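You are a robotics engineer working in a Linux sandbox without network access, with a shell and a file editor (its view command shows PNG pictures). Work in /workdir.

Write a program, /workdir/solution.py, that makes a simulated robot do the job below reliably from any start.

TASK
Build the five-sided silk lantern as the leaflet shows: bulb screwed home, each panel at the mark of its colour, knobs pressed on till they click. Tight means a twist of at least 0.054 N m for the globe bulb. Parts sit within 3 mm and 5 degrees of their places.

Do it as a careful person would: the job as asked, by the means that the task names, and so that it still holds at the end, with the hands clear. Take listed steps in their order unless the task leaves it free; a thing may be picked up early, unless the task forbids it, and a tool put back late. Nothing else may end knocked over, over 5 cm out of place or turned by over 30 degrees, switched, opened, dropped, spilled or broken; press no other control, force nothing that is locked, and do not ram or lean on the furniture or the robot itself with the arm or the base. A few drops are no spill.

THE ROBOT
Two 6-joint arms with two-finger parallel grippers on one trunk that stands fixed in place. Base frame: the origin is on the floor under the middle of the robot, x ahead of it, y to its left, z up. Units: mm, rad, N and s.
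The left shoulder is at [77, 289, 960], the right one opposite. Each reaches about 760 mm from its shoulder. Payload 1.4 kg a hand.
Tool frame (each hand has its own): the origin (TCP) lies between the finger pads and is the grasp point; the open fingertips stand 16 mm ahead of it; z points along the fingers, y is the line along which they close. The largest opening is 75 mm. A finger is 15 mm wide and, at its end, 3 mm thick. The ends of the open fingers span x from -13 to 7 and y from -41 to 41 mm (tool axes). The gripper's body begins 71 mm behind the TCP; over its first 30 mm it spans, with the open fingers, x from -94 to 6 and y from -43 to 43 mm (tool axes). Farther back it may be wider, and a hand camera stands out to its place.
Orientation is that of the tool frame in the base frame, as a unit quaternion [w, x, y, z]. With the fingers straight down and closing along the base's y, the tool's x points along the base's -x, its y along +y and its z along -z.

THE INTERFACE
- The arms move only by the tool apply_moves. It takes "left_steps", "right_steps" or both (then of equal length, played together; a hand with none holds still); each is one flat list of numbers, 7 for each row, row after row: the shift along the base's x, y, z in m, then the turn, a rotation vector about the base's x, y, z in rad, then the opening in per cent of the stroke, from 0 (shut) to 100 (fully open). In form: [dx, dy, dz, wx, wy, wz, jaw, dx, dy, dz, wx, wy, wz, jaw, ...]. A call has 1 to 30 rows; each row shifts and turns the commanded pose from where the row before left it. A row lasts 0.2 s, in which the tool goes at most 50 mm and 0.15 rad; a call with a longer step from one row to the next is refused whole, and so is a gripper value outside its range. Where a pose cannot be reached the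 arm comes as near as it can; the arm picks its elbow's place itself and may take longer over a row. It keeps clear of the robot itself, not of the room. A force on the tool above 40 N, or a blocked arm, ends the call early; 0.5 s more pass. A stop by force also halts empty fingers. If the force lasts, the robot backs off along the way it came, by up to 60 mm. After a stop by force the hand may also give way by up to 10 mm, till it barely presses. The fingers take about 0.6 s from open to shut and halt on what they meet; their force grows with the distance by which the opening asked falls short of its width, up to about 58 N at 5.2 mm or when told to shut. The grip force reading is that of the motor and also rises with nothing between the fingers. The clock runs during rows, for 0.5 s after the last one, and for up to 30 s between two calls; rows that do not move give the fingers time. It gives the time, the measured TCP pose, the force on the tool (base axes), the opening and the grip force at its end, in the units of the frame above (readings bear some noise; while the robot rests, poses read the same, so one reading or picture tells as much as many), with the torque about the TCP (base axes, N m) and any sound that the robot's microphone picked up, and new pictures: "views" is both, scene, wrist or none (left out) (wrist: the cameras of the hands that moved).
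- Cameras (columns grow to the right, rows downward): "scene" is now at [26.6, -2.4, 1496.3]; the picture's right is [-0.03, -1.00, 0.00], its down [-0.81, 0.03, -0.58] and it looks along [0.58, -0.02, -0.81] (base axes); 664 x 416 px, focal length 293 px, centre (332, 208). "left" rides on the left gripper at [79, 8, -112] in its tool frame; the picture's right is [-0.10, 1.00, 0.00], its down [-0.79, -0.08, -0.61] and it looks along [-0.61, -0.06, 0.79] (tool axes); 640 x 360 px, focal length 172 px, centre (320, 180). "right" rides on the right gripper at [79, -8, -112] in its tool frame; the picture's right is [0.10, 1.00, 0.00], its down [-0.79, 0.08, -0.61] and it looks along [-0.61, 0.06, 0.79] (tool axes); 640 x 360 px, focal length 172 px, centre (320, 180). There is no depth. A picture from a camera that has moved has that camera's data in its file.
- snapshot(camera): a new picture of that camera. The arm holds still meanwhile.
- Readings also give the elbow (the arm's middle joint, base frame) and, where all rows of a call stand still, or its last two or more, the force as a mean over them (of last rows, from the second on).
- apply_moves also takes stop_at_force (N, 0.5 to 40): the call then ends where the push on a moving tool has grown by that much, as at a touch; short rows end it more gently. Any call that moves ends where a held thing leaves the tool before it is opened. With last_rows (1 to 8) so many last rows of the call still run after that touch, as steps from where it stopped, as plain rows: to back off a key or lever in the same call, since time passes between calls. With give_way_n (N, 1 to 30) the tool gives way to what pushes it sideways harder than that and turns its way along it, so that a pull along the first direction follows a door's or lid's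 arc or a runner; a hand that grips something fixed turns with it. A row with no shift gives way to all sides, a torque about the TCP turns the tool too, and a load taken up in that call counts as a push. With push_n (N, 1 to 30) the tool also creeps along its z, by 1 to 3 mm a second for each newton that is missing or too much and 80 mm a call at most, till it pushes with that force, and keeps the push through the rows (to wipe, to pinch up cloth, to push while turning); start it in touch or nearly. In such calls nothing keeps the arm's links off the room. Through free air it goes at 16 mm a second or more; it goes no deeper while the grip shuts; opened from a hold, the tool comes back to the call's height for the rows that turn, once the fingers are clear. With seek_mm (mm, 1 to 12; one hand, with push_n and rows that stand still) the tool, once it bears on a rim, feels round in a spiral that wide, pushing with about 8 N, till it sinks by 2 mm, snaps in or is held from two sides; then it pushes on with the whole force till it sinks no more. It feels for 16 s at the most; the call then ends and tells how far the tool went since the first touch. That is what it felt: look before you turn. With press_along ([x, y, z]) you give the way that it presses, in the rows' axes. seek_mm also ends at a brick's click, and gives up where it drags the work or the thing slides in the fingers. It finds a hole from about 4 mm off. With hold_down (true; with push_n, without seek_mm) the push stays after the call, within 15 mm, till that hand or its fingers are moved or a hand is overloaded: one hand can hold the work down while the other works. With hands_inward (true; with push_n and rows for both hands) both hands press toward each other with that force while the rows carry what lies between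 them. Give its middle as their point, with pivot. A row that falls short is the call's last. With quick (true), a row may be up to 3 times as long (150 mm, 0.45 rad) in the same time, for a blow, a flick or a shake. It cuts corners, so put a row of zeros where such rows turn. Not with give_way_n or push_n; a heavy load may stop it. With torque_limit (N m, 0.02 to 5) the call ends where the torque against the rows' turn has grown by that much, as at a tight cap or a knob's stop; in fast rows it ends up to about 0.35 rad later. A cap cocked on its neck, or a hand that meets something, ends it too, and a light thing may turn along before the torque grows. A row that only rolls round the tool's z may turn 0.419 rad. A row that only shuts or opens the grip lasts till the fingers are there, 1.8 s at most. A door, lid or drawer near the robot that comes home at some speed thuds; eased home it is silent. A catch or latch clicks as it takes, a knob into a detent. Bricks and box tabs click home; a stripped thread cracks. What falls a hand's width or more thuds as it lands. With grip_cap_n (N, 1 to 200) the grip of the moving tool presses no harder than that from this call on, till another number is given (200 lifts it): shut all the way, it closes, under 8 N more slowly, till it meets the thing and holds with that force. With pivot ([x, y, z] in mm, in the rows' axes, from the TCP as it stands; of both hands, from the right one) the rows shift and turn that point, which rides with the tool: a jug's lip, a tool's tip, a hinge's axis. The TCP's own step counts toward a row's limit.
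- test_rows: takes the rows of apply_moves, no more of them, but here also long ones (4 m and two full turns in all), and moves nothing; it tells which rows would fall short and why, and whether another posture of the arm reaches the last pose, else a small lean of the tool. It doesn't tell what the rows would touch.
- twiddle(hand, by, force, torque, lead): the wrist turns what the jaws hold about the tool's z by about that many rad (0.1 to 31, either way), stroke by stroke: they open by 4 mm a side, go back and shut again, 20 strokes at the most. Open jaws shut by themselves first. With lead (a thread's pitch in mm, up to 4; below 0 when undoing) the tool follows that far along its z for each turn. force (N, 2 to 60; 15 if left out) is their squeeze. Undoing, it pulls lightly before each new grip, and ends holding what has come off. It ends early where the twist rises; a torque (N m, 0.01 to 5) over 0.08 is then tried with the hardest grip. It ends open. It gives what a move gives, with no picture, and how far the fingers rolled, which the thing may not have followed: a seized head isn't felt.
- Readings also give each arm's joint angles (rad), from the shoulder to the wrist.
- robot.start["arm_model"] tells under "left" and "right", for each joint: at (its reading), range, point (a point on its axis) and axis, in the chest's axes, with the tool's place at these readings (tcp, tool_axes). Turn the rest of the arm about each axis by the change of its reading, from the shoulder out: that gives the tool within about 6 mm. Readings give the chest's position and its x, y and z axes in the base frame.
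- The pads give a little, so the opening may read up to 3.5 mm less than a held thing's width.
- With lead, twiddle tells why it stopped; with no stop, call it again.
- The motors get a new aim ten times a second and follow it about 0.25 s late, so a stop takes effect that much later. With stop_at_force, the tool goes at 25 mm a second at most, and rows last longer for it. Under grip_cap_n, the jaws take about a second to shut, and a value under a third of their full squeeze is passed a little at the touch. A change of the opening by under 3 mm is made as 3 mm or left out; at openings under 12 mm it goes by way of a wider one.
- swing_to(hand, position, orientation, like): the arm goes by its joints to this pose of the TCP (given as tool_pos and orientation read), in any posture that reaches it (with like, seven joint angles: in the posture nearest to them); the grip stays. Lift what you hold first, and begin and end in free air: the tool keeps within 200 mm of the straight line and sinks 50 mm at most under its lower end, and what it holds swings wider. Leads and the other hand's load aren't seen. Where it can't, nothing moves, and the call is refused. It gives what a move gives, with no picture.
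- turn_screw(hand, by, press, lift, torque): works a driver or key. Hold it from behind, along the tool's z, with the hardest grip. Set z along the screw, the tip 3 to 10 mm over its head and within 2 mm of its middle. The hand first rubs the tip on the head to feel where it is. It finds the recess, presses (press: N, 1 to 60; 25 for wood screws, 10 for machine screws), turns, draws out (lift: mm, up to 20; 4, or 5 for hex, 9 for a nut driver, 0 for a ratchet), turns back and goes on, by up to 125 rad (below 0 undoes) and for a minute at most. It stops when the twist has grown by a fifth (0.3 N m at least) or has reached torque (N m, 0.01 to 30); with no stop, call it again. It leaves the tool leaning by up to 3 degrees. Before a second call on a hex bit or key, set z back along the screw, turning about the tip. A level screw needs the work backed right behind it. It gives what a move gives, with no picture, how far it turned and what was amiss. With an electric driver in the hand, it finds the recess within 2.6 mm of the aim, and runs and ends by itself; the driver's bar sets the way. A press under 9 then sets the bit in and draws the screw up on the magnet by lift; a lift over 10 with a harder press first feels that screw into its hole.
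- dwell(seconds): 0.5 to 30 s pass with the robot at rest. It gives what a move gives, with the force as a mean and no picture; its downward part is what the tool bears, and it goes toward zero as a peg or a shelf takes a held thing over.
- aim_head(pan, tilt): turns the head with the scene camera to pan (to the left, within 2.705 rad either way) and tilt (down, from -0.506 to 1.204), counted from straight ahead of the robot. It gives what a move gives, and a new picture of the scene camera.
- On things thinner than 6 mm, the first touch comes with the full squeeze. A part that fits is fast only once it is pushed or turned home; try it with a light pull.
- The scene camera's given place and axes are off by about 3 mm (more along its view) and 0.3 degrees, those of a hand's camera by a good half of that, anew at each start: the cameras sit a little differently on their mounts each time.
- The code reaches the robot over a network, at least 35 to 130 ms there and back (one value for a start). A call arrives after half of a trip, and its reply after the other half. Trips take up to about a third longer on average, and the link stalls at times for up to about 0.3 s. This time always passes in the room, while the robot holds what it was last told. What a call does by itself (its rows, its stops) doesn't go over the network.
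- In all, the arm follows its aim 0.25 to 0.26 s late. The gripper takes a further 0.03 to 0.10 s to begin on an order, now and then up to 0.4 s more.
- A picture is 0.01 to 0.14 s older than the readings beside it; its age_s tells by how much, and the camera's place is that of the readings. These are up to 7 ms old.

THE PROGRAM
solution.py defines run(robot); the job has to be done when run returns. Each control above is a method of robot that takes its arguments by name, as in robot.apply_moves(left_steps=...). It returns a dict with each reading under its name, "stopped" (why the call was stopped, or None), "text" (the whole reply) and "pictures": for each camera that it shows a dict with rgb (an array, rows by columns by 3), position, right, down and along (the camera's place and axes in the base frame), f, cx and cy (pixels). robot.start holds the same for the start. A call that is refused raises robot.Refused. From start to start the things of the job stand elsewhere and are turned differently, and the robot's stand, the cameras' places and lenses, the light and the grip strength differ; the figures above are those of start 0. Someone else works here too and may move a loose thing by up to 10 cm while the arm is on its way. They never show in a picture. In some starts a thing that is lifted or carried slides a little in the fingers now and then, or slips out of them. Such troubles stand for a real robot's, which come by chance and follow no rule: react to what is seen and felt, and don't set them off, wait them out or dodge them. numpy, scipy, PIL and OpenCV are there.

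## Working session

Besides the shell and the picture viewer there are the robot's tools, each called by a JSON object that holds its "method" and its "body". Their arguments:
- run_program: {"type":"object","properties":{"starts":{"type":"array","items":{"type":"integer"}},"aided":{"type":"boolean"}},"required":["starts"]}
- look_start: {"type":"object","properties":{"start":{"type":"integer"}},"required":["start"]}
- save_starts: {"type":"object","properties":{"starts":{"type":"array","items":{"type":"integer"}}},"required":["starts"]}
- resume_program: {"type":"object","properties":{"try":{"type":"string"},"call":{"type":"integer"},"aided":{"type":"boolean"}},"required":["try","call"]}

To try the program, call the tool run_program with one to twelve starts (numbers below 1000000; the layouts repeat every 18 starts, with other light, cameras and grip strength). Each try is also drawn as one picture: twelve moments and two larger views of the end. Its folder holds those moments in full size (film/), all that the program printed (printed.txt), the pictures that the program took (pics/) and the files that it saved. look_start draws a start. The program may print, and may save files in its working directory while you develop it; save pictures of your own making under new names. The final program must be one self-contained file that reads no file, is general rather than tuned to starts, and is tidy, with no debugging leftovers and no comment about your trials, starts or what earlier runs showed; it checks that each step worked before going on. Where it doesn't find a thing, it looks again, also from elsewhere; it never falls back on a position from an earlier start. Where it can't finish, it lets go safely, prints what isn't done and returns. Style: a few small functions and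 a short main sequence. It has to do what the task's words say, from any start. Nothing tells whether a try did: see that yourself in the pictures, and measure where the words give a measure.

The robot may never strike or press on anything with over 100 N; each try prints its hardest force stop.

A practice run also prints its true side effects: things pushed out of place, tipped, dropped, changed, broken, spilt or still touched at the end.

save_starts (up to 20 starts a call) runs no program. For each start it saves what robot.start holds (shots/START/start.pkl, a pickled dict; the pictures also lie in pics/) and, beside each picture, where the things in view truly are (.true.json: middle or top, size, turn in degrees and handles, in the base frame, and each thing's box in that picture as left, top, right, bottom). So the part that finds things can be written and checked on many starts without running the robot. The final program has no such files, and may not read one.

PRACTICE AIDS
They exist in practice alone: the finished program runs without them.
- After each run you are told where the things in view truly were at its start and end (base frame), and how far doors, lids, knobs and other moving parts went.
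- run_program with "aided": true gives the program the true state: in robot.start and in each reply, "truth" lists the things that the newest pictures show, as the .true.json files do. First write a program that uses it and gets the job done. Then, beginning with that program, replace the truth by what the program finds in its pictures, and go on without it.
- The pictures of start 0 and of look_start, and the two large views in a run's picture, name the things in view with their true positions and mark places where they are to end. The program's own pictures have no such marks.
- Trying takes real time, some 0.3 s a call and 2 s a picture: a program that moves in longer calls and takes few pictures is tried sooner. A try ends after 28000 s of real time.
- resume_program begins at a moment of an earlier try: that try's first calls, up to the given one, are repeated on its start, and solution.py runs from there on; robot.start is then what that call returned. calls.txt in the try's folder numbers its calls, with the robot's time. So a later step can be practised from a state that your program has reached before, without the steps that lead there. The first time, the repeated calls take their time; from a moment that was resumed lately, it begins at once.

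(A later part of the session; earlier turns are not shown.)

View /workdir/tmp/a.png

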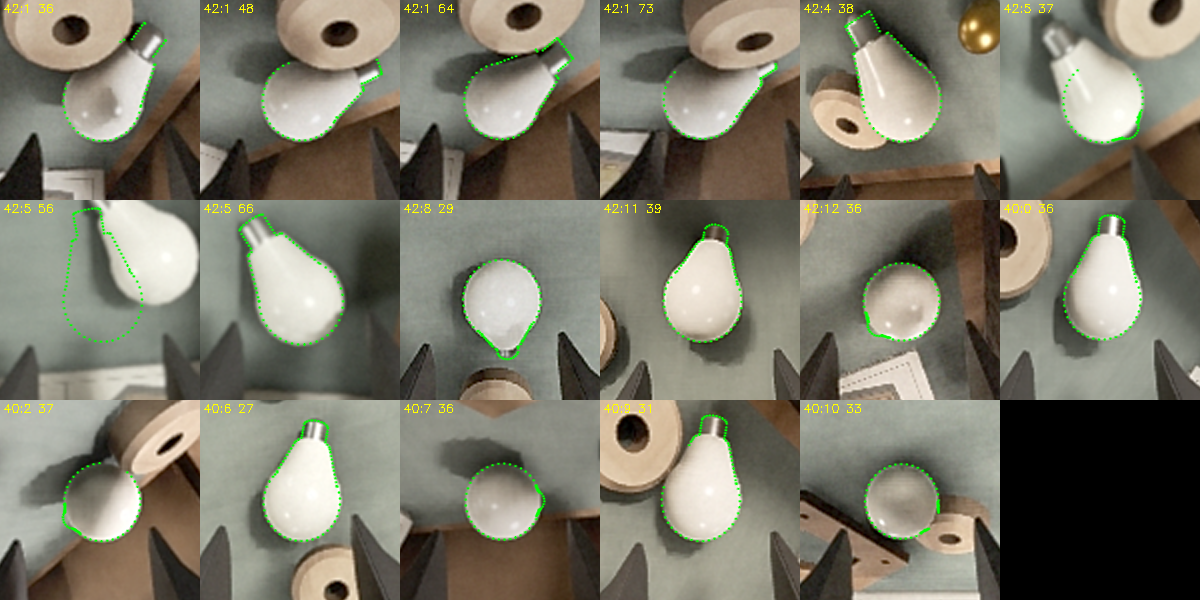

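```bash
cd /workdir; wc -l src/*; cat src/p1_geom.py src/p2_vision.py
```

```text
  175 src/p1_geom.py
  309 src/p2_vision.py
  119 src/p3_parts.py
  185 src/p4_arm.py
  214 src/p5_room.py
  104 src/p6_survey.py
   82 src/p7_plan.py
  267 src/p8_skills.py
  226 src/p9_job.py
 1681 total
import contextlib
import itertools
import math
from collections import namedtuple

import cv2
import numpy as np
from scipy.linalg import block_diag
from scipy.optimize import linear_sum_assignment
from scipy.sparse.csgraph import dijkstra
from scipy.spatial import ConvexHull
from scipy.spatial.transform import Rotation

# ---------------------------------------------------------------- geometry (mm, rad, 4x4 poses)

rad = math.radians
FIFTH = 2 * math.pi / 5
UP = np.array([0.0, 0.0, 1.0])


def shift(x=0.0, y=0.0, z=0.0):
    pose = np.eye(4)
    pose[:3, 3] = x, y, z
    return pose


def turn(axis, angle):
    """Turn about x, y or z (0, 1, 2); an array of angles gives an array of poses."""
    i, j = (axis + 1) % 3, (axis + 2) % 3
    pose = np.tile(np.eye(4), np.shape(angle) + (1, 1))
    pose[..., i, i] = pose[..., j, j] = np.cos(angle)
    pose[..., j, i] = np.sin(angle)
    pose[..., i, j] = -np.sin(angle)
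    return pose


def inv(pose):
    return np.linalg.inv(pose)


def place(pose, points):
    return np.asarray(points) @ np.swapaxes(pose[..., :3, :3], -1, -2) + (
        pose[..., None, :3, 3] if np.ndim(points) > 1 else pose[..., :3, 3])


def nudged(pose, twist):
    """The pose shifted by twist[:3] and turned about its own origin by twist[3:], in outer axes."""
    out = pose.copy()
    out[:3, :3] = Rotation.from_rotvec(twist[3:]).as_matrix() @ pose[:3, :3]
    out[:3, 3] += twist[:3]
    return out


def twist_to(a, b):
    return np.r_[b[:3, 3] - a[:3, 3], Rotation.from_matrix(b[:3, :3] @ a[:3, :3].T).as_rotvec()]


def near(a, b, distance, degrees):
    return np.all(np.linalg.norm(twist_to(a, b).reshape(2, 3), axis=1) < [distance, rad(degrees)])


def raised(pose, height):
    return shift(z=height) @ pose


def unit(v):
    return v / np.maximum(np.linalg.norm(v, axis=-1, keepdims=True), 1e-9)


def heading(v):
    return math.atan2(v[1], v[0])


def wrapped(angle, period=2 * math.pi):
    return (angle + period / 2) % period - period / 2


def upright(point, yaw=0.0):
    return shift(*point) @ turn(2, yaw)


def set_down(pose):
    """The pose made level, on the table."""
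    return upright((*pose[:2, 3], TABLE), heading(pose[:3, 0]))


def spins(count):
    return turn(2, 2 * math.pi * np.arange(count) / count)


def along(direction):
    """A turn that takes z to the direction by the shortest way."""
    azimuth = heading(direction)
    return turn(2, azimuth) @ turn(1, math.atan2(math.hypot(*direction[:2]), direction[2])) @ turn(2, -azimuth)


def polygon(count, radius, z=0.0):
    angles = 2 * math.pi * np.arange(count) / count
    return np.c_[radius * np.cos(angles), radius * np.sin(angles), np.full(count, z)]


def rectangle(xs, ys, z=0.0):
    return np.array([[xs[0], ys[0], z], [xs[1], ys[0], z], [xs[1], ys[1], z], [xs[0], ys[1], z]], float)


def box_corners(xs, ys, zs):
    return np.array(list(itertools.product(xs, ys, zs)), float)


# ---------------------------------------------------------------- arm kinematics

JOINTS = [0, 1, 3, 4, 5, 6]
LIMITS = np.array([[-2.58, -1.53, 0.45, -1.535, 0.04, -2.059], [3.01, 2.05, 3.05, 1.535, 3.1, 2.059]])
UPPER_ARM, FOREARM, WRIST_DROP = 264.0, (245.0, 60.0), 74.0
TOOL = turn(1, math.pi) @ shift(44.0, 0.0, 166.3)


def hand_pose(point, yaw, lean=0.0):
    """Tool pose with the fingers down and the camera behind; lean tips the fingers towards yaw."""
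    return upright(point, yaw) @ turn(1, math.pi - lean)


def hand_poses(point, yaws, leans):
    """The tool poses for all pairs of these yaws and leans, in degrees."""
    return hand_pose(point, *np.radians(list(itertools.product(yaws, leans))).T)


def shoulder(side):
    return np.array([60.0, 300.0 * side, 960.0])


def links(side, q):
    """Frames of the six joints and of the tool; side is +1 for left, and q may be an array of postures."""
    q = np.moveaxis(np.asarray(q), -1, 0)
    steps = [shift(*shoulder(side)) @ turn(2, -side * q[0]),
             shift(x=20) @ turn(1, q[1]),
             shift(z=UPPER_ARM) @ turn(1, q[2] - math.pi / 2),
             shift(FOREARM[0], 0, FOREARM[1]) @ turn(1, q[3] - math.pi / 2),
             shift(z=-WRIST_DROP) @ turn(0, side * (q[4] - math.pi / 2)),
             turn(2, side * q[5]), TOOL]
    return list(itertools.accumulate(steps, np.matmul))


def forward(side, q):
    return links(side, q)[-1]


def jacobian(side, q):
    *frames, tool = links(side, q)
    axes = [f[:3, k] * s for f, k, s in zip(frames, (2, 1, 1, 1, 0, 2), (-side, 1, 1, 1, side, side))]
    return np.array([np.r_[np.cross(a, tool[:3, 3] - f[:3, 3]), a] for a, f in zip(axes, frames)]).T


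def inverse(side, pose):
    """Joint angles for a tool pose (or an array of them); the arm is stretched where it is too far."""
    wrist = pose @ inv(TOOL)
    x, y, z = np.moveaxis(wrist[..., :3, 3] - shoulder(side), -1, 0)
    azimuth = np.arctan2(y, x)
    m = turn(2, -azimuth) @ wrist
    pitch = np.arctan2(m[..., 0, 2], m[..., 2, 2])
    out, up = np.hypot(x, y) - 20 + WRIST_DROP * np.sin(pitch), z + WRIST_DROP * np.cos(pitch)
    fore = math.hypot(*FOREARM)
    bend = np.arccos(np.clip((out ** 2 + up ** 2 - UPPER_ARM ** 2 - fore ** 2) / (2 * UPPER_ARM * fore), -1, 1))
    q2 = np.arctan2(out, up) - np.arctan2(fore * np.sin(bend), UPPER_ARM + fore * np.cos(bend))
    q3 = bend + heading(FOREARM)
    return np.stack([-side * azimuth, q2, q3, pitch + math.pi - q2 - q3,
                     math.pi / 2 - side * np.arcsin(np.clip(m[..., 1, 2], -1, 1)),
                     side * np.arctan2(m[..., 1, 0], m[..., 1, 1])], -1)


def leeway(q):
    """How far the posture is from the nearest joint limit."""
    return np.minimum(q - LIMITS[0], LIMITS[1] - q).min(-1)


# ---------------------------------------------------------------- pictures

# Hue and its spread (degrees), then the ranges of saturation and brightness, all from log(RGB).
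MATERIALS = {
    "wood": (61, 11, 0.27, 1.1, 3.7, 9.0),
    "walnut": (50, 13, 0.3, 1.4, 2.4, 4.3),
    "brass": (74, 10, 0.75, 9.0, 2.8, 9.0),
    "gold": (71, 12, 0.23, 9.0, 2.6, 9.0),
    "white": (0, 999, -1.0, 0.26, 4.85, 9.0),
    "ivory": (65, 18, -1.0, 0.36, 3.9, 9.0),
    "any": (0, 999, -1.0, 9.0, 0.0, 9.0),
    "black": (0, 999, -1.0, 1.2, 0.0, 4.45),
    "red": (30, 11, 0.6, 9.0, 2.6, 9.0),
    "yellow": (82, 8, 0.6, 9.0, 3.3, 9.0),
    "green": (135, 22, 0.3, 9.0, 2.6, 9.0),
    "blue": (255, 18, 0.35, 9.0, 2.4, 9.0),
    "purple": (303, 18, 0.35, 9.0, 2.4, 9.0),
}
COLOURS = ("red", "yellow", "green", "blue", "purple")
BLENDS = {"silk": dict.fromkeys(COLOURS, 1.0), "glass": {"white": 1.0, "ivory": 0.45},
          "pine": {"wood": 1.0, "walnut": 0.6}, "polish": {"brass": 1.0, "gold": 0.6}}
LAYER = {name: k for k, name in enumerate([*MATERIALS, *BLENDS])}


def within(value, low, high, soft):
    return np.clip(np.minimum(value - low, high - value) / soft + 0.5, 0, 1)


def tones(rgb):
    r, g, b = np.moveaxis(np.log(rgb + 8), -1, 0)
    warm, sunny = r - g, (r + g - 2 * b) / math.sqrt(3)
    return np.degrees(np.arctan2(sunny, warm)), np.hypot(warm, sunny), (r + g + b) / 3


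class Picture:
    """A camera picture with its pose and, for each material, a map of how much a pixel looks like it."""

    def __init__(self, data):
        self.rgb = np.asarray(data["rgb"], np.float32)
        self.focal, self.centre = data["f"], np.array([data["cx"], data["cy"]]) - 0.5
        self.pose = shift(*data["position"])
        self.pose[:3, :3] = Rotation.from_matrix(np.c_[data["right"], data["down"], data["along"]]).as_matrix()
        hue, saturation, brightness = tones(cv2.GaussianBlur(self.rgb, (0, 0), 0.5))
        maps = [np.exp(-0.5 * (wrapped(hue - h, 360) / spread) ** 2) * within(saturation, s0, s1, 0.16)
                * within(brightness, b0, b1, 0.8) for h, spread, s0, s1, b0, b1 in MATERIALS.values()]
        maps += [np.max([share * maps[LAYER[name]] for name, share in blend.items()], 0) for blend in BLENDS.values()]
        self.maps = np.array(maps, np.float32)
        self.maps[:, [0, -1]] = self.maps[:, :, [0, -1]] = 0

    @property
    def eye(self):
        return self.pose[:3, 3]

    def pixels(self, points):
        local = (points - self.eye) @ self.pose[:3, :3]
        return local[..., :2] / np.maximum(local[..., 2:], 1.0) * self.focal + self.centre

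    def on_level(self, pixel, z):
        ray = self.pose[:3, :3] @ np.r_[(pixel - self.centre) / self.focal, 1.0]
        return self.eye + ray * (z - self.eye[2]) / ray[2]

    def contains(self, pixels):
        return np.all((pixels > 3) & (pixels < np.array(self.rgb.shape[1::-1]) - 4), -1)

    def likeness(self, layer, pixels):
        height, width = self.maps.shape[1:]
        u, v = np.moveaxis(pixels + 0.5, -1, 0)
        return self.maps[layer, v.clip(0, height - 1).astype(int), u.clip(0, width - 1).astype(int)]

    def outward(self, points, tangents):
        """Pixels of edge points, and the edges' normals there, pointing away from the material."""
        pixels = self.pixels(points)
        along = unit(self.pixels(points + 0.1 * tangents) - pixels)
        return pixels, np.stack([-along[..., 1], along[..., 0]], -1)

    def find_edges(self, pixels, normals, layers, reach):
        """Offsets along the normals to the nearest steps out of each material, and their quality."""
        steps = np.arange(-reach - 2, reach + 2.01, 0.5)
        line = pixels[:, None] + steps[:, None] * normals[:, None]
        beside = (normals[:, ::-1] * [0.7, -0.7])[:, None]
        profile = sum(cv2.remap(self.rgb, (line + k * beside).astype(np.float32), None, cv2.INTER_CUBIC,
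                                borderMode=cv2.BORDER_REPLICATE) for k in (-1, 0, 1)) / 3
        like = self.likeness(layers[:, None], line)
        slope = np.linalg.norm(profile[:, 2:] - profile[:, :-2], axis=2)
        before, peak, after = slope[:, 1:-3], slope[:, 2:-2], slope[:, 3:-1]
        quality = ((peak >= before) & (peak >= after) & (peak > 5)) * peak / (peak + 15) \
            * like[:, :-6] * (1.25 - like[:, 6:]) * np.exp(-0.5 * (steps[3:-3] / reach) ** 2)
        rows, best = np.arange(len(pixels)), quality.argmax(1)
        a, b, c = before[rows, best], peak[rows, best], after[rows, best]
        return steps[3:-3][best] + 0.25 * (a - c) / np.minimum(a - 2 * b + c, -1e-6), quality[rows, best]


# ---------------------------------------------------------------- shapes, and fitting them to pictures

def hidden(points, eye, solids):
    """Which points have a convex solid between them and the eye."""
    mask = np.zeros(len(points), bool)
    for planes in solids:
        start = points @ planes[:, :3].T + planes[:, 3]
        rate = (eye - points) @ planes[:, :3].T
        cross = -start / np.where(np.abs(rate) < 1e-9, 1e-9, rate)
        enter = np.where(rate <= -1e-9, cross, 0).max(1)
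        mask |= np.maximum(enter, 0) < np.where(rate > -1e-9, cross, 1).min(1)
    return mask


class Shape:
    """The edges that a thing shows, each with its material on the left, and the convex bodies that it is made of.

    A plain thing is of one material throughout, so that only its silhouette shows."""

    def __init__(self, plain=False):
        self.plain, self.edges, self.cones, self.balls, self.bodies, self.corners = plain, [], [], [], [], []

    def face(self, corners, material, step=3.0, cut_out=False, sides=None):
        """A flat face, counter-clockwise from outside; cut_out makes it a patch within that material."""
        corners = np.asarray(corners, float)
        normal = unit(np.cross(corners - corners.mean(0), np.roll(corners, -1, 0) - corners.mean(0)).sum(0))
        for k in range(len(corners)) if sides is None else sides:
            a, b = corners[k], corners[(k + 1) % len(corners)]
            for part in np.linspace(0, 1, max(1, round(np.linalg.norm(b - a) / step)) + 2)[1:-1]:
                self.edges.append([*(a + part * (b - a)), *unit(a - b if cut_out else b - a), LAYER[material],
                                   self.plain, *normal])
        return self

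    def prism(self, outline, height, material, step=3.0):
        low, high = np.asarray(outline, float), np.asarray(outline) + height * UP
        for k in range(len(low)):
            self.face([low[k - 1], low[k], high[k], high[k - 1]], material, step)
        return self.face(high, material, step).face(low[::-1], material, step).body(np.r_[low, high])

    def rim(self, z, radius, material, count=24):
        """The lower end of a cylinder's wall."""
        for x, y, _ in polygon(count, 1.0):
            self.edges.append([radius * x, radius * y, z, -y, x, 0, LAYER[material], self.plain, x, y, 0])
        return self

    def cone(self, low, high, material, step=3.0):
        """A wall turned about z, between two (height, radius) pairs."""
        slope = (high[1] - low[1]) / (high[0] - low[0])
        for z, r in np.linspace(low, high, round((high[0] - low[0]) / step) + 3)[1:-1]:
            self.cones.append([z, r, slope, LAYER[material]])
        return self.turned(low, high)

    def ball(self, z, radius, material):
        self.balls.append((z * UP, radius, LAYER[material]))
        return self.turned(*[(z + radius * math.sin(a), radius * math.cos(a)) for a in np.linspace(-1.3, 1.3, 5)])

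    def turned(self, *profile):
        return self.body(np.vstack([polygon(10, r, z) for z, r in profile]))

    def body(self, corners):
        self.bodies.append(np.unique(ConvexHull(corners).equations.round(5), axis=0))
        self.corners.extend(corners)
        return self

    def solids(self, pose, grow=0.0):
        """The bodies, each as its bounding planes."""
        back = inv(pose)
        return [planes @ back - [0, 0, 0, grow] for planes in self.bodies]

    def distance(self, pose, points):
        """How far the points are from the bodies at the least."""
        local = place(inv(pose), points)
        found = np.maximum(local - np.max(self.corners, 0), np.min(self.corners, 0) - local).max(-1)
        near = found < 70
        found[near] = np.maximum(found[near], np.min(
            [(local[near] @ planes[:, :3].T + planes[:, 3]).max(-1) for planes in self.bodies], 0))
        return found

    def filling(self):
        """Points about a finger's width apart that fill the bodies."""
        ticks = [np.linspace(a, b, int((b - a) / 14) + 2) for a, b in zip(np.min(self.corners, 0), np.max(self.corners, 0))]
        points = box_corners(*ticks)
        return np.r_[points[self.distance(np.eye(4), points) < 4], self.corners[::3]]

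    def outline(self, pose, eye, others=()):
        """Points, tangents and materials of the edges that can be seen from the eye."""
        local = place(inv(pose), eye)
        edges, parts = np.reshape(self.edges, (-1, 11)), [np.zeros((0, 7))]
        edges = edges[(unit(local - edges[:, :3]) * edges[:, 8:]).sum(1) > 0.1 * (1 - edges[:, 7]), :8]
        z, r, slope, layer = np.reshape(self.cones, (-1, 4)).T
        cosine = (r + slope * (local[2] - z)) / math.hypot(*local[:2])
        for angle in heading(local) + np.arccos(cosine.clip(-1, 1)) * [[-1], [1]]:
            normals = np.c_[np.cos(angle), np.sin(angle), -slope]
            points = np.c_[r[:, None] * normals[:, :2], z]
            parts.append(np.c_[points, unit(np.cross(local - points, normals)), layer][np.abs(cosine) < 1])
        for centre, radius, layer in self.balls:
            sine = min(radius / np.linalg.norm(local - centre), 1.0)
            normals = polygon(round(9 * radius ** 0.5), math.sqrt(1 - sine ** 2), sine) @ along(local - centre)[:3, :3].T
            points = centre + radius * normals
            parts.append(np.c_[points, unit(np.cross(local - points, normals)), np.full(len(points), layer)])
        found = np.r_[edges, np.insert(np.vstack(parts), 7, self.plain, 1)]
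        points, tangents = place(pose, found[:, :3]), found[:, 3:6] @ pose[:3, :3].T
        behind = points + 200 * found[:, 7:] * unit(points - eye)
        seen = ~hidden(behind, eye, self.solids(pose, -0.2)) & ~hidden(points, eye, others)
        return points[seen], tangents[seen], found[seen, 6].astype(int)


class Group:
    """Shapes that are fast to each other, each given with its pose in the group's frame."""

    def __init__(self, *members):
        self.members = list(members)

    def solids(self, pose, grow=0.0):
        return [solid for shape, at in self.members for solid in shape.solids(pose @ at, grow)]

    def distance(self, pose, points):
        return np.min([shape.distance(pose @ at, points) for shape, at in self.members], 0)

    def outline(self, pose, eye, others=()):
        solids = [shape.solids(pose @ at, -0.3) for shape, at in self.members]
        parts = [shape.outline(pose @ at, eye, sum(solids[:k] + solids[k + 1:], list(others)))
                 for k, (shape, at) in enumerate(self.members)]
        return tuple(map(np.concatenate, zip(*parts)))


def scores(picture, outline, origin, twists, gaps):
    """How well an outline parts its materials from the rest, when nudged by each twist; gaps are in pixels."""
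    points, tangents, layers = (values[::len(outline[0]) // 100 + 1] for values in outline)
    points = points + twists[:, None, :3] + np.cross(twists[:, None, 3:], points - origin)
    pixels, normals = picture.outward(points, tangents)
    normals *= np.resize(gaps, len(layers))[:, None]
    parted = picture.likeness(layers, pixels - normals) - picture.likeness(layers, pixels + normals)
    return parted.sum(1) / max(len(layers), 8)


def narrow(picture, others, shape, expected, covariance, random):
    """Draw poses from the covariance, and then ever closer round those that suit the picture best."""
    root, mean, scatter = np.linalg.cholesky(covariance), np.zeros(6), 1.3 * np.eye(6)
    outline = shape.outline(expected, picture.eye, others)
    size = picture.focal / np.linalg.norm(picture.eye - expected[:3, 3])
    for widest in np.clip(size * np.array([9, 7, 5, 3, 2]), 2.5, 16):
        draws = mean + random.normal(size=(800, 6)) @ scatter.T
        merit = scores(picture, outline, expected[:3, 3], draws @ root.T, np.geomspace(2, widest, 3))
        best = draws[np.argsort(0.003 * (draws ** 2).sum(1) - merit)[:20]]
        mean, scatter = best[:8].mean(0), np.linalg.cholesky(np.cov(best.T) + 0.1 * scatter @ scatter.T)
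    return nudged(expected, root @ best[0])


def locate(picture, others, shape, expected, covariance, enough=0.85, tries=6):
    """The best of some fits that start from the expected pose and from different searches."""
    random, task = np.random.default_rng(0), (picture, others, shape, expected, covariance)
    fits = [Fit(*task, reaches=(8, 6, 4, 3, 2, 1.5))]
    while len(fits) <= tries and not any(fit.share > enough for fit in fits):
        fits.append(Fit(*task, narrow(*task, random)))
    return max(fits, key=lambda fit: fit.count * fit.share)


def scan(picture, shape, cells, step, others=(), allowed=None):
    """The poses that suit the picture best, one for each cell: a pose that is shifted over a square of 100 mm."""
    ticks = np.arange(-50, 50, step)
    twists = np.c_[box_corners(ticks, ticks, [0]), np.zeros((len(ticks) ** 2, 3))]
    found = []
    for cell in cells:
        free = twists[allowed(cell, twists[:, :3])] if allowed else twists
        if len(free):
            merit = scores(picture, shape.outline(cell, picture.eye, others), cell[:3, 3], free, (1.5, 0.4 * step))
            found.append((merit.max(), nudged(cell, free[merit.argmax()])))
    return [pose for _, pose in sorted(found, key=lambda pair: -pair[0])]


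def spread(sigmas, about=np.eye(4), thing=None):
    """Covariance of a thing's twist from standard deviations (mm and degrees) along and about a frame's axes."""
    root = np.kron(np.eye(2), about[:3, :3]) * np.r_[sigmas[:3], np.radians(sigmas[3:])]
    if thing is not None:
        root[:3] += np.cross(root[3:].T, thing[:3, 3] - about[:3, 3]).T
    return root @ root.T


class Fit:
    """A shape's pose fitted to the edges in a picture, held near an expected pose; other solids may hide it in part.

    Glare and blur make all edges seem to lie a little in or out, which is a seventh unknown (in pixels)."""
    EDGE_NOISE, EDGE_BIAS = 0.5, 0.3

    def __init__(self, picture, others, shape, expected, covariance, start=None, reaches=(5, 4, 3, 2, 1.5)):
        self.pose = expected if start is None else start
        prior = np.linalg.inv(block_diag(covariance, self.EDGE_BIAS ** 2))
        for reach in reaches:
            rows, gaps, quality = self.measure(picture, others, shape, reach)
            step, off = np.zeros(7), np.r_[twist_to(self.pose, expected), 0]
            for _ in range(5):
                misfit = gaps - rows @ step
                weights = (quality > 0.08) / (1 + (misfit / (0.3 * reach)) ** 2) ** 2 / self.EDGE_NOISE ** 2
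                information = rows.T * weights @ rows + prior
                step = np.linalg.solve(information, rows.T @ (weights * gaps) + prior @ off)
            self.pose = nudged(self.pose, step[:6])
        self.covariance = np.linalg.inv(information)[:6, :6]
        self.information = np.linalg.inv(self.covariance) - prior[:6, :6]
        self.count = int(((quality > 0.08) & (np.abs(misfit) < 0.6)).sum())
        self.share = self.count / max(len(gaps), 14)
        self.good = self.share > (0.33 if self.count > 80 else 0.4)

    def measure(self, picture, others, shape, reach):
        points, tangents, layers = shape.outline(self.pose, picture.eye, others)
        pixels, normals = picture.outward(points, tangents)
        keep = picture.contains(pixels)
        if not keep.any():
            return np.zeros((0, 7)), np.zeros(0), np.zeros(0)
        points, pixels, normals = points[keep], pixels[keep], normals[keep]
        depth = (points - picture.eye) @ picture.pose[:3, 2]
        pull = np.c_[normals * picture.focal, -((pixels - picture.centre) * normals).sum(1)] / depth[:, None]
        pull = pull @ picture.pose[:3, :3].T
        rows = np.c_[pull, np.cross(points - self.pose[:3, 3], pull), np.ones(len(pull))]
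        return (rows, *picture.find_edges(pixels, normals, layers[keep], reach))
```

```bash
cd /workdir; cat src/p3_parts.py src/p4_arm.py
```

```text
# ---------------------------------------------------------------- the parts (origins on their undersides)

TABLE, DECK, SOCKET_TOP, HOLE_RADIUS = 740.0, 34.2, 60.0, 72.2
POST_HEIGHT, PIN_LENGTH, TENON_LENGTH = 111.7, 18.2, 14.0
PANEL_HEIGHT, RING_HEIGHT, GLOBE_HEIGHT, KNOB_HEIGHT = 110.0, 10.0, 44.5, 10.4
BULB_CAUGHT, BULB_HOME = 51.5, 46.0
KEY = np.array([[-5.4, -6.3, 0], [1.0, -6.3, 0], [8.35, 0, 0], [1.0, 6.3, 0], [-5.4, 6.3, 0]])


def corner(k):
    return turn(2, k * FIFTH) @ shift(HOLE_RADIUS, 0, DECK)


def side(k):
    """Frame in the middle between posts k and k + 1, with x along the side."""
    return turn(2, (k + 0.5) * FIFTH) @ shift(HOLE_RADIUS * math.cos(FIFTH / 2), 0, DECK) @ turn(2, math.pi / 2)


def base_shape():
    shape = Shape().face(polygon(5, 95.06, DECK), "wood")
    for k in range(5):
        shape.face([*polygon(5, 95.06, 16.3)[[k - 1, k]], DECK * UP + polygon(5, 95.06)[k]], "pine", sides=[0])
        shape.face(place(side(k), rectangle((-16, 16), (-16.6, -7.2))), "wood", cut_out=True, sides=(1, 2, 3))
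        shape.face(place(corner(k), KEY), "wood", cut_out=True)
    shape.body(np.r_[polygon(5, 95.06), polygon(5, 95.06, DECK)]).body(np.r_[polygon(5, 106), polygon(5, 106, 16)])
    return shape.turned((DECK, 18.5), (SOCKET_TOP + 1, 16))


def post_shape():
    shape, tip = Shape().cone((0, 11.3), (POST_HEIGHT, 11.3), "walnut", 4).rim(0, 11.3, "walnut", 56), POST_HEIGHT + PIN_LENGTH - 2.9
    shape.cone((POST_HEIGHT, 2.9), (tip, 2.9), "brass", 2).rim(POST_HEIGHT, 2.9, "brass", 16).ball(tip, 2.9, "brass")
    for groove, lip in itertools.product((-126, 126), (-1, 1)):
        strip = [[11.3, 0, 0], [11.3, lip, 0], [11.3, lip, POST_HEIGHT], [11.3, 0, POST_HEIGHT]]
        shape.face(place(turn(2, rad(groove + 12.8 * lip)), strip[::lip]), "walnut", 8, sides=[3])
    return shape.turned((-TENON_LENGTH, 6), (0, 6))


def ring_shape():
    shape = Shape()
    for hole in polygon(5, HOLE_RADIUS, RING_HEIGHT):
        shape.face(polygon(8, 3.9) + hole, "wood", cut_out=True)
    shape.plain = True
    for k in range(5):
        shape.prism(np.r_[polygon(5, 93.0)[[k - 1, k]], polygon(5, 50.2)[[k, k - 1]]], RING_HEIGHT, "pine")
    return shape


def bulb_shape(material):
    shape = Shape(plain=True).ball(GLOBE_HEIGHT, 20.5, material).cone((12.9, 9.8), (35, 17.8), material, 2.5)
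    return shape.rim(12.9, 9.8, material).turned((1.3, 6.65), (12.9, 6.65))


def panel_rack_shape():
    shape = Shape().prism(rectangle((-46, 46), (-95.7, 95.7)), 23, "pine")
    for y, end in itertools.product(range(-72, 73, 36), spins(2)):
        shape.face(place(end, rectangle((36, 46), (y - 3, y + 3), 23)), "pine", cut_out=True, sides=(0, 2))
        shape.face(place(end, [[46, y - 3, 6], [46, y + 3, 6], [46, y + 3, 23], [46, y - 3, 23]]), "pine", cut_out=True, sides=(0, 1, 3))
    return shape


def gripper_shape(opening):
    """The fingers and the body of a hand, in the tool frame."""
    shape = Shape().body(box_corners((-96, 10), (-50, 50), (-200, -68)))
    for sign in (-1, 1):
        sections = [box_corners((back, 7), sign * (opening / 2 + np.array(faces)), [z])
                    for z, back, faces in ((17, -9, (1, 3)), (-10, -26, (2, 9)), (-70, -94, (6, 26)))]
        shape.body(np.vstack(sections[:2])).body(np.vstack(sections[1:]))
    return shape


def finger_edges():
    """The outline of the open fingers as the hand's camera sees them."""
    edge = np.array([[-37.5, 37.5, -30.6], [-8.55, 37.5, 11.4], [6, 41.35, 12.4], [6, 43.95, -6.6], [6, 55.9, -36.6]])
    return Shape().face(edge[::-1], "black", 2, sides=(0, 1, 3)).face(edge * [1, -1, 1], "black", 2, sides=(0, 2, 3))


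def furniture_shape():
    """What stands round the work place, from the front left corner of the table's green top."""
    shape = Shape().body(box_corners((135, 700), (17, 600), (0, 122))).body(box_corners((290, 700), (60, 600), (0, 270)))
    return shape.body(box_corners((360, 700), (-495, -1500), (0, 270))).body(box_corners((0, 360), (-960, -1500), (0, 110)))


BASE, POST, RING, BULB = base_shape(), post_shape(), ring_shape(), bulb_shape("glass")
BARE_BULB = bulb_shape("any").cone((1.3, 6.65), (12, 6.65), "any", 2).rim(1.3, 6.65, "any")
HOLDER = Shape(plain=True).prism(polygon(20, 25), 15, "gold", 9)
KNOB = Shape(plain=True).ball(KNOB_HEIGHT, 9.9, "polish").cone((0, 6.5), (7, 9.25), "polish", 1.5).rim(0, 6.5, "polish")
PANELS = {colour: Shape(plain=True).prism(rectangle((-37, 37), (-2, 2)), PANEL_HEIGHT, colour, 4)
          for colour in (*COLOURS, "silk")}
LEAFLET = Shape().face([[0, 0, 0], [0, -425, 0], [155, -425, 260], [155, 0, 260]], "white", 6)
LEAFLET_STAND = Shape().body([[x, y, z] for y in (5, -430) for x, z in ((-5, 0), (145, 265), (300, 0), (300, 265))])
TABLE_TOP = Shape().face(rectangle((0, 330), (-700, 0)), "wood", 6, cut_out=True, sides=(2, 3))
TABLE_TOP.face(rectangle((327, 400), (-640, -502)), "white", 2, sides=(2, 3))
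POST_RACK = Shape().prism(rectangle((-27.5, 27.5), (-115, 115)), 30, "pine")
PANEL_RACK = panel_rack_shape()
LANTERN = Shape().body(np.r_[polygon(5, 106), polygon(5, 93, DECK + POST_HEIGHT + RING_HEIGHT + 2 * KNOB_HEIGHT)])
POST_BORES = [shift(0, 45 * k, 18) @ turn(2, math.pi) for k in range(2, -3, -1)]
PANEL_SLOTS = [shift(0, 36 * k, 6) for k in range(2, -3, -1)]
LYING_BULB = shift(z=5.5) @ turn(1, rad(70.5))

# How a sort of part is handled: tool poses in its frame; turns that leave it the same; the opening before the grip,
# the width in it and the squeeze; how far it is lifted; the height over its seat at which it starts to go in; the tip
# that goes in first; and how far off in the fingers the hand's own camera and the other hand's may find it, where they
# can tell (mm and degrees in the tool's axes).
Kind = namedtuple("Kind", "grasps turns opening width squeeze lift entry tip slip side_slip", defaults=(None, None))
BASES = Kind(hand_poses((0, 0, 55), range(0, 360, 12), range(0, 31, 10)), spins(1), 56, 31.5, 200, 0, 0, 0)
BULBS = Kind(np.array([grasp @ turn(2, rad(roll)) @ shift(z=-6) for roll in (0, -15, 15, -30, 30)
                       for grasp in hand_poses((0, 0, GLOBE_HEIGHT), [0], range(-100, 101, 10))]),
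             spins(24), 54, 38.3, 25, 50, 8.5, 0.0, (2.5, 1.5, 1.0, 2, 4, 2), (2, 1, 2, 1, 12, 1))
POSTS = Kind(hand_poses((0, 0, 100), range(0, 360, 6), range(0, 41, 10)),
             spins(1), 36, 21.6, 200, 50, TENON_LENGTH, -TENON_LENGTH, (2.5, 0.6, 0.2, 0.3, 4, 1), (4, 0.5, 4, 0.3, 4, 1))
SILKS = Kind(np.concatenate([hand_poses((x, 0, 92), [0], range(-10, 51, 10)) for x in (0, -10, 10)]),
             spins(2), 20, 3.0, 200, 100, POST_HEIGHT, 0.0, None, (5, 0.4, 5, 0.2, 4, 0.3))
RINGS = Kind(np.array([side(0) @ shift(z=-DECK + 2 + 6 * abs(pose[2, 0])) @ pose @ shift(z=-16)
                       for pose in hand_poses((0, 0, 0), (0, 180), range(-20, 31, 10))]),
             spins(5), 54, 33.6, 200, 40, PIN_LENGTH, 0.0, (2.5, 1.5, 2.5, 2, 6, 1.5))
KNOBS = Kind(hand_poses((0, 0, KNOB_HEIGHT), [0], range(-30, 41, 10)) @ shift(z=-10.5),
             spins(24), 34, 17.5, 200, 40, PIN_LENGTH - RING_HEIGHT, 0.0, (1.5, 0.6, 0.2, 0.2, 0.2, 0.1))


# ---------------------------------------------------------------- the arms

STIFFNESS = np.array([80, 80, 70, 12, 12, 10]) * 1e3
SLACK = np.array([[-7, -23, -19, -10, -9, -10], [7, 23, 12, 10, 9, 10]]) * 1e-3
BACKLASH = 2.2e-3
OFFSET_DOUBT = np.r_[np.radians([1.5, 2.0, 2.0, 3.0, 2.5, 2.5]), 5.0, 5.0, 4.0]
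STROKE = 75.0


class Setback(Exception):
    """A step did not work out; if that is because a thing was not found at its place, this names it."""

    def __init__(self, text, astray=None):
        super().__init__(text)
        self.astray = astray


class Arm:
    """An arm, steered by joint angles; what its camera sees corrects the offsets of its joint readings."""

    def __init__(self, robot, name):
        self.robot, self.name, self.side = robot, name, 1 if name == "left" else -1
        self.offsets, self.drift = np.zeros(9), OFFSET_DOUBT ** 2
        self.other = self.q = self.held = self.hold = self.planned_hold = self.hold_doubt = self.way_out = None
        self.read(robot.start)
        self.aim, self.push, self.jaw, self.adrift, self.clicked = self.q, 0.0, STROKE, True, False
        self.mount = inv(self.pose) @ Picture(robot.start["pictures"][name]).pose

    def call(self, control, **arguments):
        """Use a control and read both arms afresh, as even the one that rests creeps."""
        try:
            reply = getattr(self.robot, control)(**arguments)
        except self.robot.Refused as refusal:
            raise Setback("a call was refused: %s" % refusal)
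        self.read(reply)
        self.other.read(reply)
        self.clicked |= any(sound in str(reply.get("heard")) for sound in ("snap", "click"))

    def read(self, reply):
        value = {key[len(self.name) + 1:]: v for key, v in reply.items() if key.startswith(self.name)}
        q = np.array(value["joint angles"])[JOINTS]
        q += np.linalg.pinv(jacobian(self.side, q)[:3]) @ (value["tool_pos"] - forward(self.side, q)[:3, 3])
        if self.q is not None:
            q[0] = np.clip(self.q[0], q[0] - BACKLASH, q[0] + BACKLASH)
            moved = np.minimum(np.abs(q - self.q), 0.5)
            self.drift += np.r_[0.01 * moved + 0.0007 * (moved.max() > 0.002), np.full(3, 2.0 * moved.max())] ** 2
        self.q, self.opening, self.reply, self.picture = q, value["opening"], reply, None
        self.force, self.twist = np.array(value.get("mean force", value["wrist_force"])), value["wrist_torque"][2]
        self.correct(0.0)

    def correct(self, change):
        self.offsets = self.offsets + change
        if self.held:
            self.held.pose = self.pose @ self.hold

    @property
    def pose(self):
        return shift(*self.offsets[6:]) @ forward(self.side, self.q + self.offsets[:6])

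    @property
    def grips(self):
        """Whether the opening is that of the part that should be in the fingers."""
        return abs(self.opening - self.held.kind.width) < min(3.0, self.held.kind.width / 2)

    def posture(self, pose):
        return inverse(self.side, shift(*-self.offsets[6:]) @ pose) - self.offsets[:6]

    def play(self, aims, jaw=None, rest=1, **options):
        """Send postures as rows, split where they are too far apart, and then some rows of rest."""
        self.jaw = min(self.jaw if jaw is None else jaw, STROKE)
        aims = [self.aim, *np.clip(aims, LIMITS[0], LIMITS[1])]
        aims += aims[-1:] * rest
        rows = [[*twist * [1e-3, 1e-3, 1e-3, 1, 1, 1], self.jaw / STROKE * 100]
                for a, b in zip(aims, aims[1:]) for twist in self.steps(a, b)]
        self.aim = aims[-1]
        for first in range(0, len(rows), 30):
            steps = {self.name + "_steps": np.ravel(rows[first:first + 30]).tolist()}
            self.call("apply_moves", **steps, **options)
            if self.reply["stopped"] or "out of reach" in self.reply["text"]:
                for arm in (self, self.other):
                    arm.aim, arm.push, arm.adrift = arm.q, 0.0, True
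                raise Setback("the %s arm was stopped: %s" % (self.name, self.reply["stopped"] or "out of reach"))

    def steps(self, a, b):
        for count in itertools.count(1):
            poses = forward(self.side, np.linspace(a, b, count + 1))
            twists = np.array([twist_to(*pair) for pair in zip(poses, poses[1:])])
            if np.all(np.linalg.norm(twists.reshape(-1, 2, 3), axis=2) < [48, 0.14]):
                return twists

    def anchor(self):
        """If the commanded pose is not known, as after a stop, command the arm afresh to where it is."""
        if self.adrift:
            self.aim, self.push, pose = self.q, 0.0, forward(self.side, self.q)
            x, y, z, w = Rotation.from_matrix(pose[:3, :3]).as_quat()
            with contextlib.suppress(Setback):
                self.call("swing_to", hand=self.name, position=pose[:3, 3].tolist(), orientation=[w, x, y, z],
                          like=np.insert(self.q, 2, 0.0).tolist())
                self.adrift = False

    def follow(self, postures, push=0.0, **options):
        """Pass through the postures, leading each joint by its friction, and bearing down with a push (N)."""
        give = -jacobian(self.side, self.q)[2] / STIFFNESS
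        aims, lead, last = [], np.clip(self.aim - self.q - self.push * give, *(1.3 * SLACK)), self.q
        for q, force in zip(postures, np.linspace(self.push, push, 4)[1:].tolist() + [push] * len(postures)):
            step = q - last
            least = SLACK * np.interp(np.abs(step), (0.003, 0.015), (0.55, 0.9))
            lead = np.where(step > 3e-4, np.maximum(lead, least[1]), np.where(step < -3e-4, np.minimum(lead, least[0]), lead))
            aims.append(q + lead + force * give)
            last = q
        aims[-1], self.push = last + lead + push * give, push
        self.play(aims, **options)

    def glide(self, goal, step=15.0, **options):
        """Move the tool along a straight line."""
        start = self.pose
        twist = twist_to(start, goal)
        count = int(max(np.linalg.norm(twist[:3]), 250 * np.linalg.norm(twist[3:])) / step) + 1
        self.follow([self.posture(nudged(start, twist * (k + 1) / count)) for k in range(count)], **options)

    def aside(self, twists, point):
        """Postures that shift a point sideways and turn it about the vertical, with the light joints alone."""
        joints = [0, 3, 4, 5]
        weights = np.array([1, 1, 0.1, 15, 15, 60])
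        postures = np.tile(self.q, (len(twists), 1))
        postures[:, joints] += np.linalg.lstsq((self.sway(point)[:, joints].T * weights).T, (twists * weights).T, None)[0].T
        return postures

    def settle(self, goal, within=0.7, tip=np.zeros(3), tries=4, by_dip=False):
        """Repeat small sideways corrections until a point that rides with the tool is over its goal, or would dip onto it."""
        for _ in range(tries):
            miss, arc = twist_to(self.pose @ shift(*tip), goal @ shift(*tip)), self.sway(place(self.pose, tip))[:, 1]
            miss -= miss[2] * (arc / arc[2] if by_dip else np.eye(6)[2])
            if np.linalg.norm(miss[:2]) < within and abs(miss[5]) < 0.015 * within:
                return
            self.follow(self.aside(miss[None], place(self.pose, tip)))

    def dip(self, depth):
        """Lower or raise the tool by the shoulder alone; friction keeps the other joints just where they are."""
        goal, aim, self.push = self.pose[2, 3] - depth, self.q + 0.3 * (self.aim - self.q), 0.0
        aim[1] = self.q[1] + (0.02 if depth > 0 else -0.014)
        for _ in range(3):
            aim[1] += (goal - self.pose[2, 3]) / jacobian(self.side, self.q)[2, 1]
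            self.play(np.linspace(self.aim, aim, 4)[1:])
            if (self.pose[2, 3] - goal) * np.sign(depth) < 1.5 or self.force[2] * np.sign(depth) > 3.5:
                return

    def stir(self, goal, tip, radius, yaw, push):
        """Bear down lightly and move the tip round its goal in widening loops, so that it finds its hole."""
        phase = np.linspace(0, 1, 28)
        size = np.abs(np.sin(math.pi * phase ** 1.5)) ** 0.7
        loops = np.c_[radius * np.sin(22 * phase), radius * np.sin(17 * phase + 1), np.zeros((28, 3)), yaw * np.sin(13 * phase)]
        miss = twist_to(self.pose @ shift(*tip), goal @ shift(*tip)) * [1, 1, 0, 0, 0, 1]
        self.follow(self.aside(miss + size[:, None] * loops, place(self.pose, tip)), push)

    def bear(self, push):
        self.follow([self.q] * 4, push, rest=2)

    def grip(self, opening, **options):
        self.play([self.aim], jaw=opening, rest=4, **options)

    def withdraw(self):
        """Leave a tight place by the way that was noted on going in."""
        way_out, self.way_out = self.way_out, None
        if way_out is not None:
            self.glide(way_out, 12)

    def look(self):
        self.picture = self.picture or Picture(self.robot.snapshot(camera=self.name)["pictures"][self.name])
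        self.picture.pose = self.pose @ self.mount
        return self.picture

    def calibrate(self):
        """Learn just how the camera sits on the hand, from where it sees the open fingers."""
        picture = self.look()
        fit = locate(picture, (), finger_edges(), self.pose, spread((1.5, 1.5, 1.5, 0.12, 0.12, 0.12), picture.pose, self.pose), 0.7)
        if fit.share > 0.35:
            self.mount = inv(fit.pose) @ picture.pose

    def sway(self, point):
        """How a change of the offsets moves a frame at this point that rides with the tool."""
        rates = np.c_[jacobian(self.side, self.q + self.offsets[:6]), np.eye(6, 3)]
        return np.r_[rates[:3] + np.cross(rates[3:].T, point - self.pose[:3, 3]).T, rates[3:]]
```

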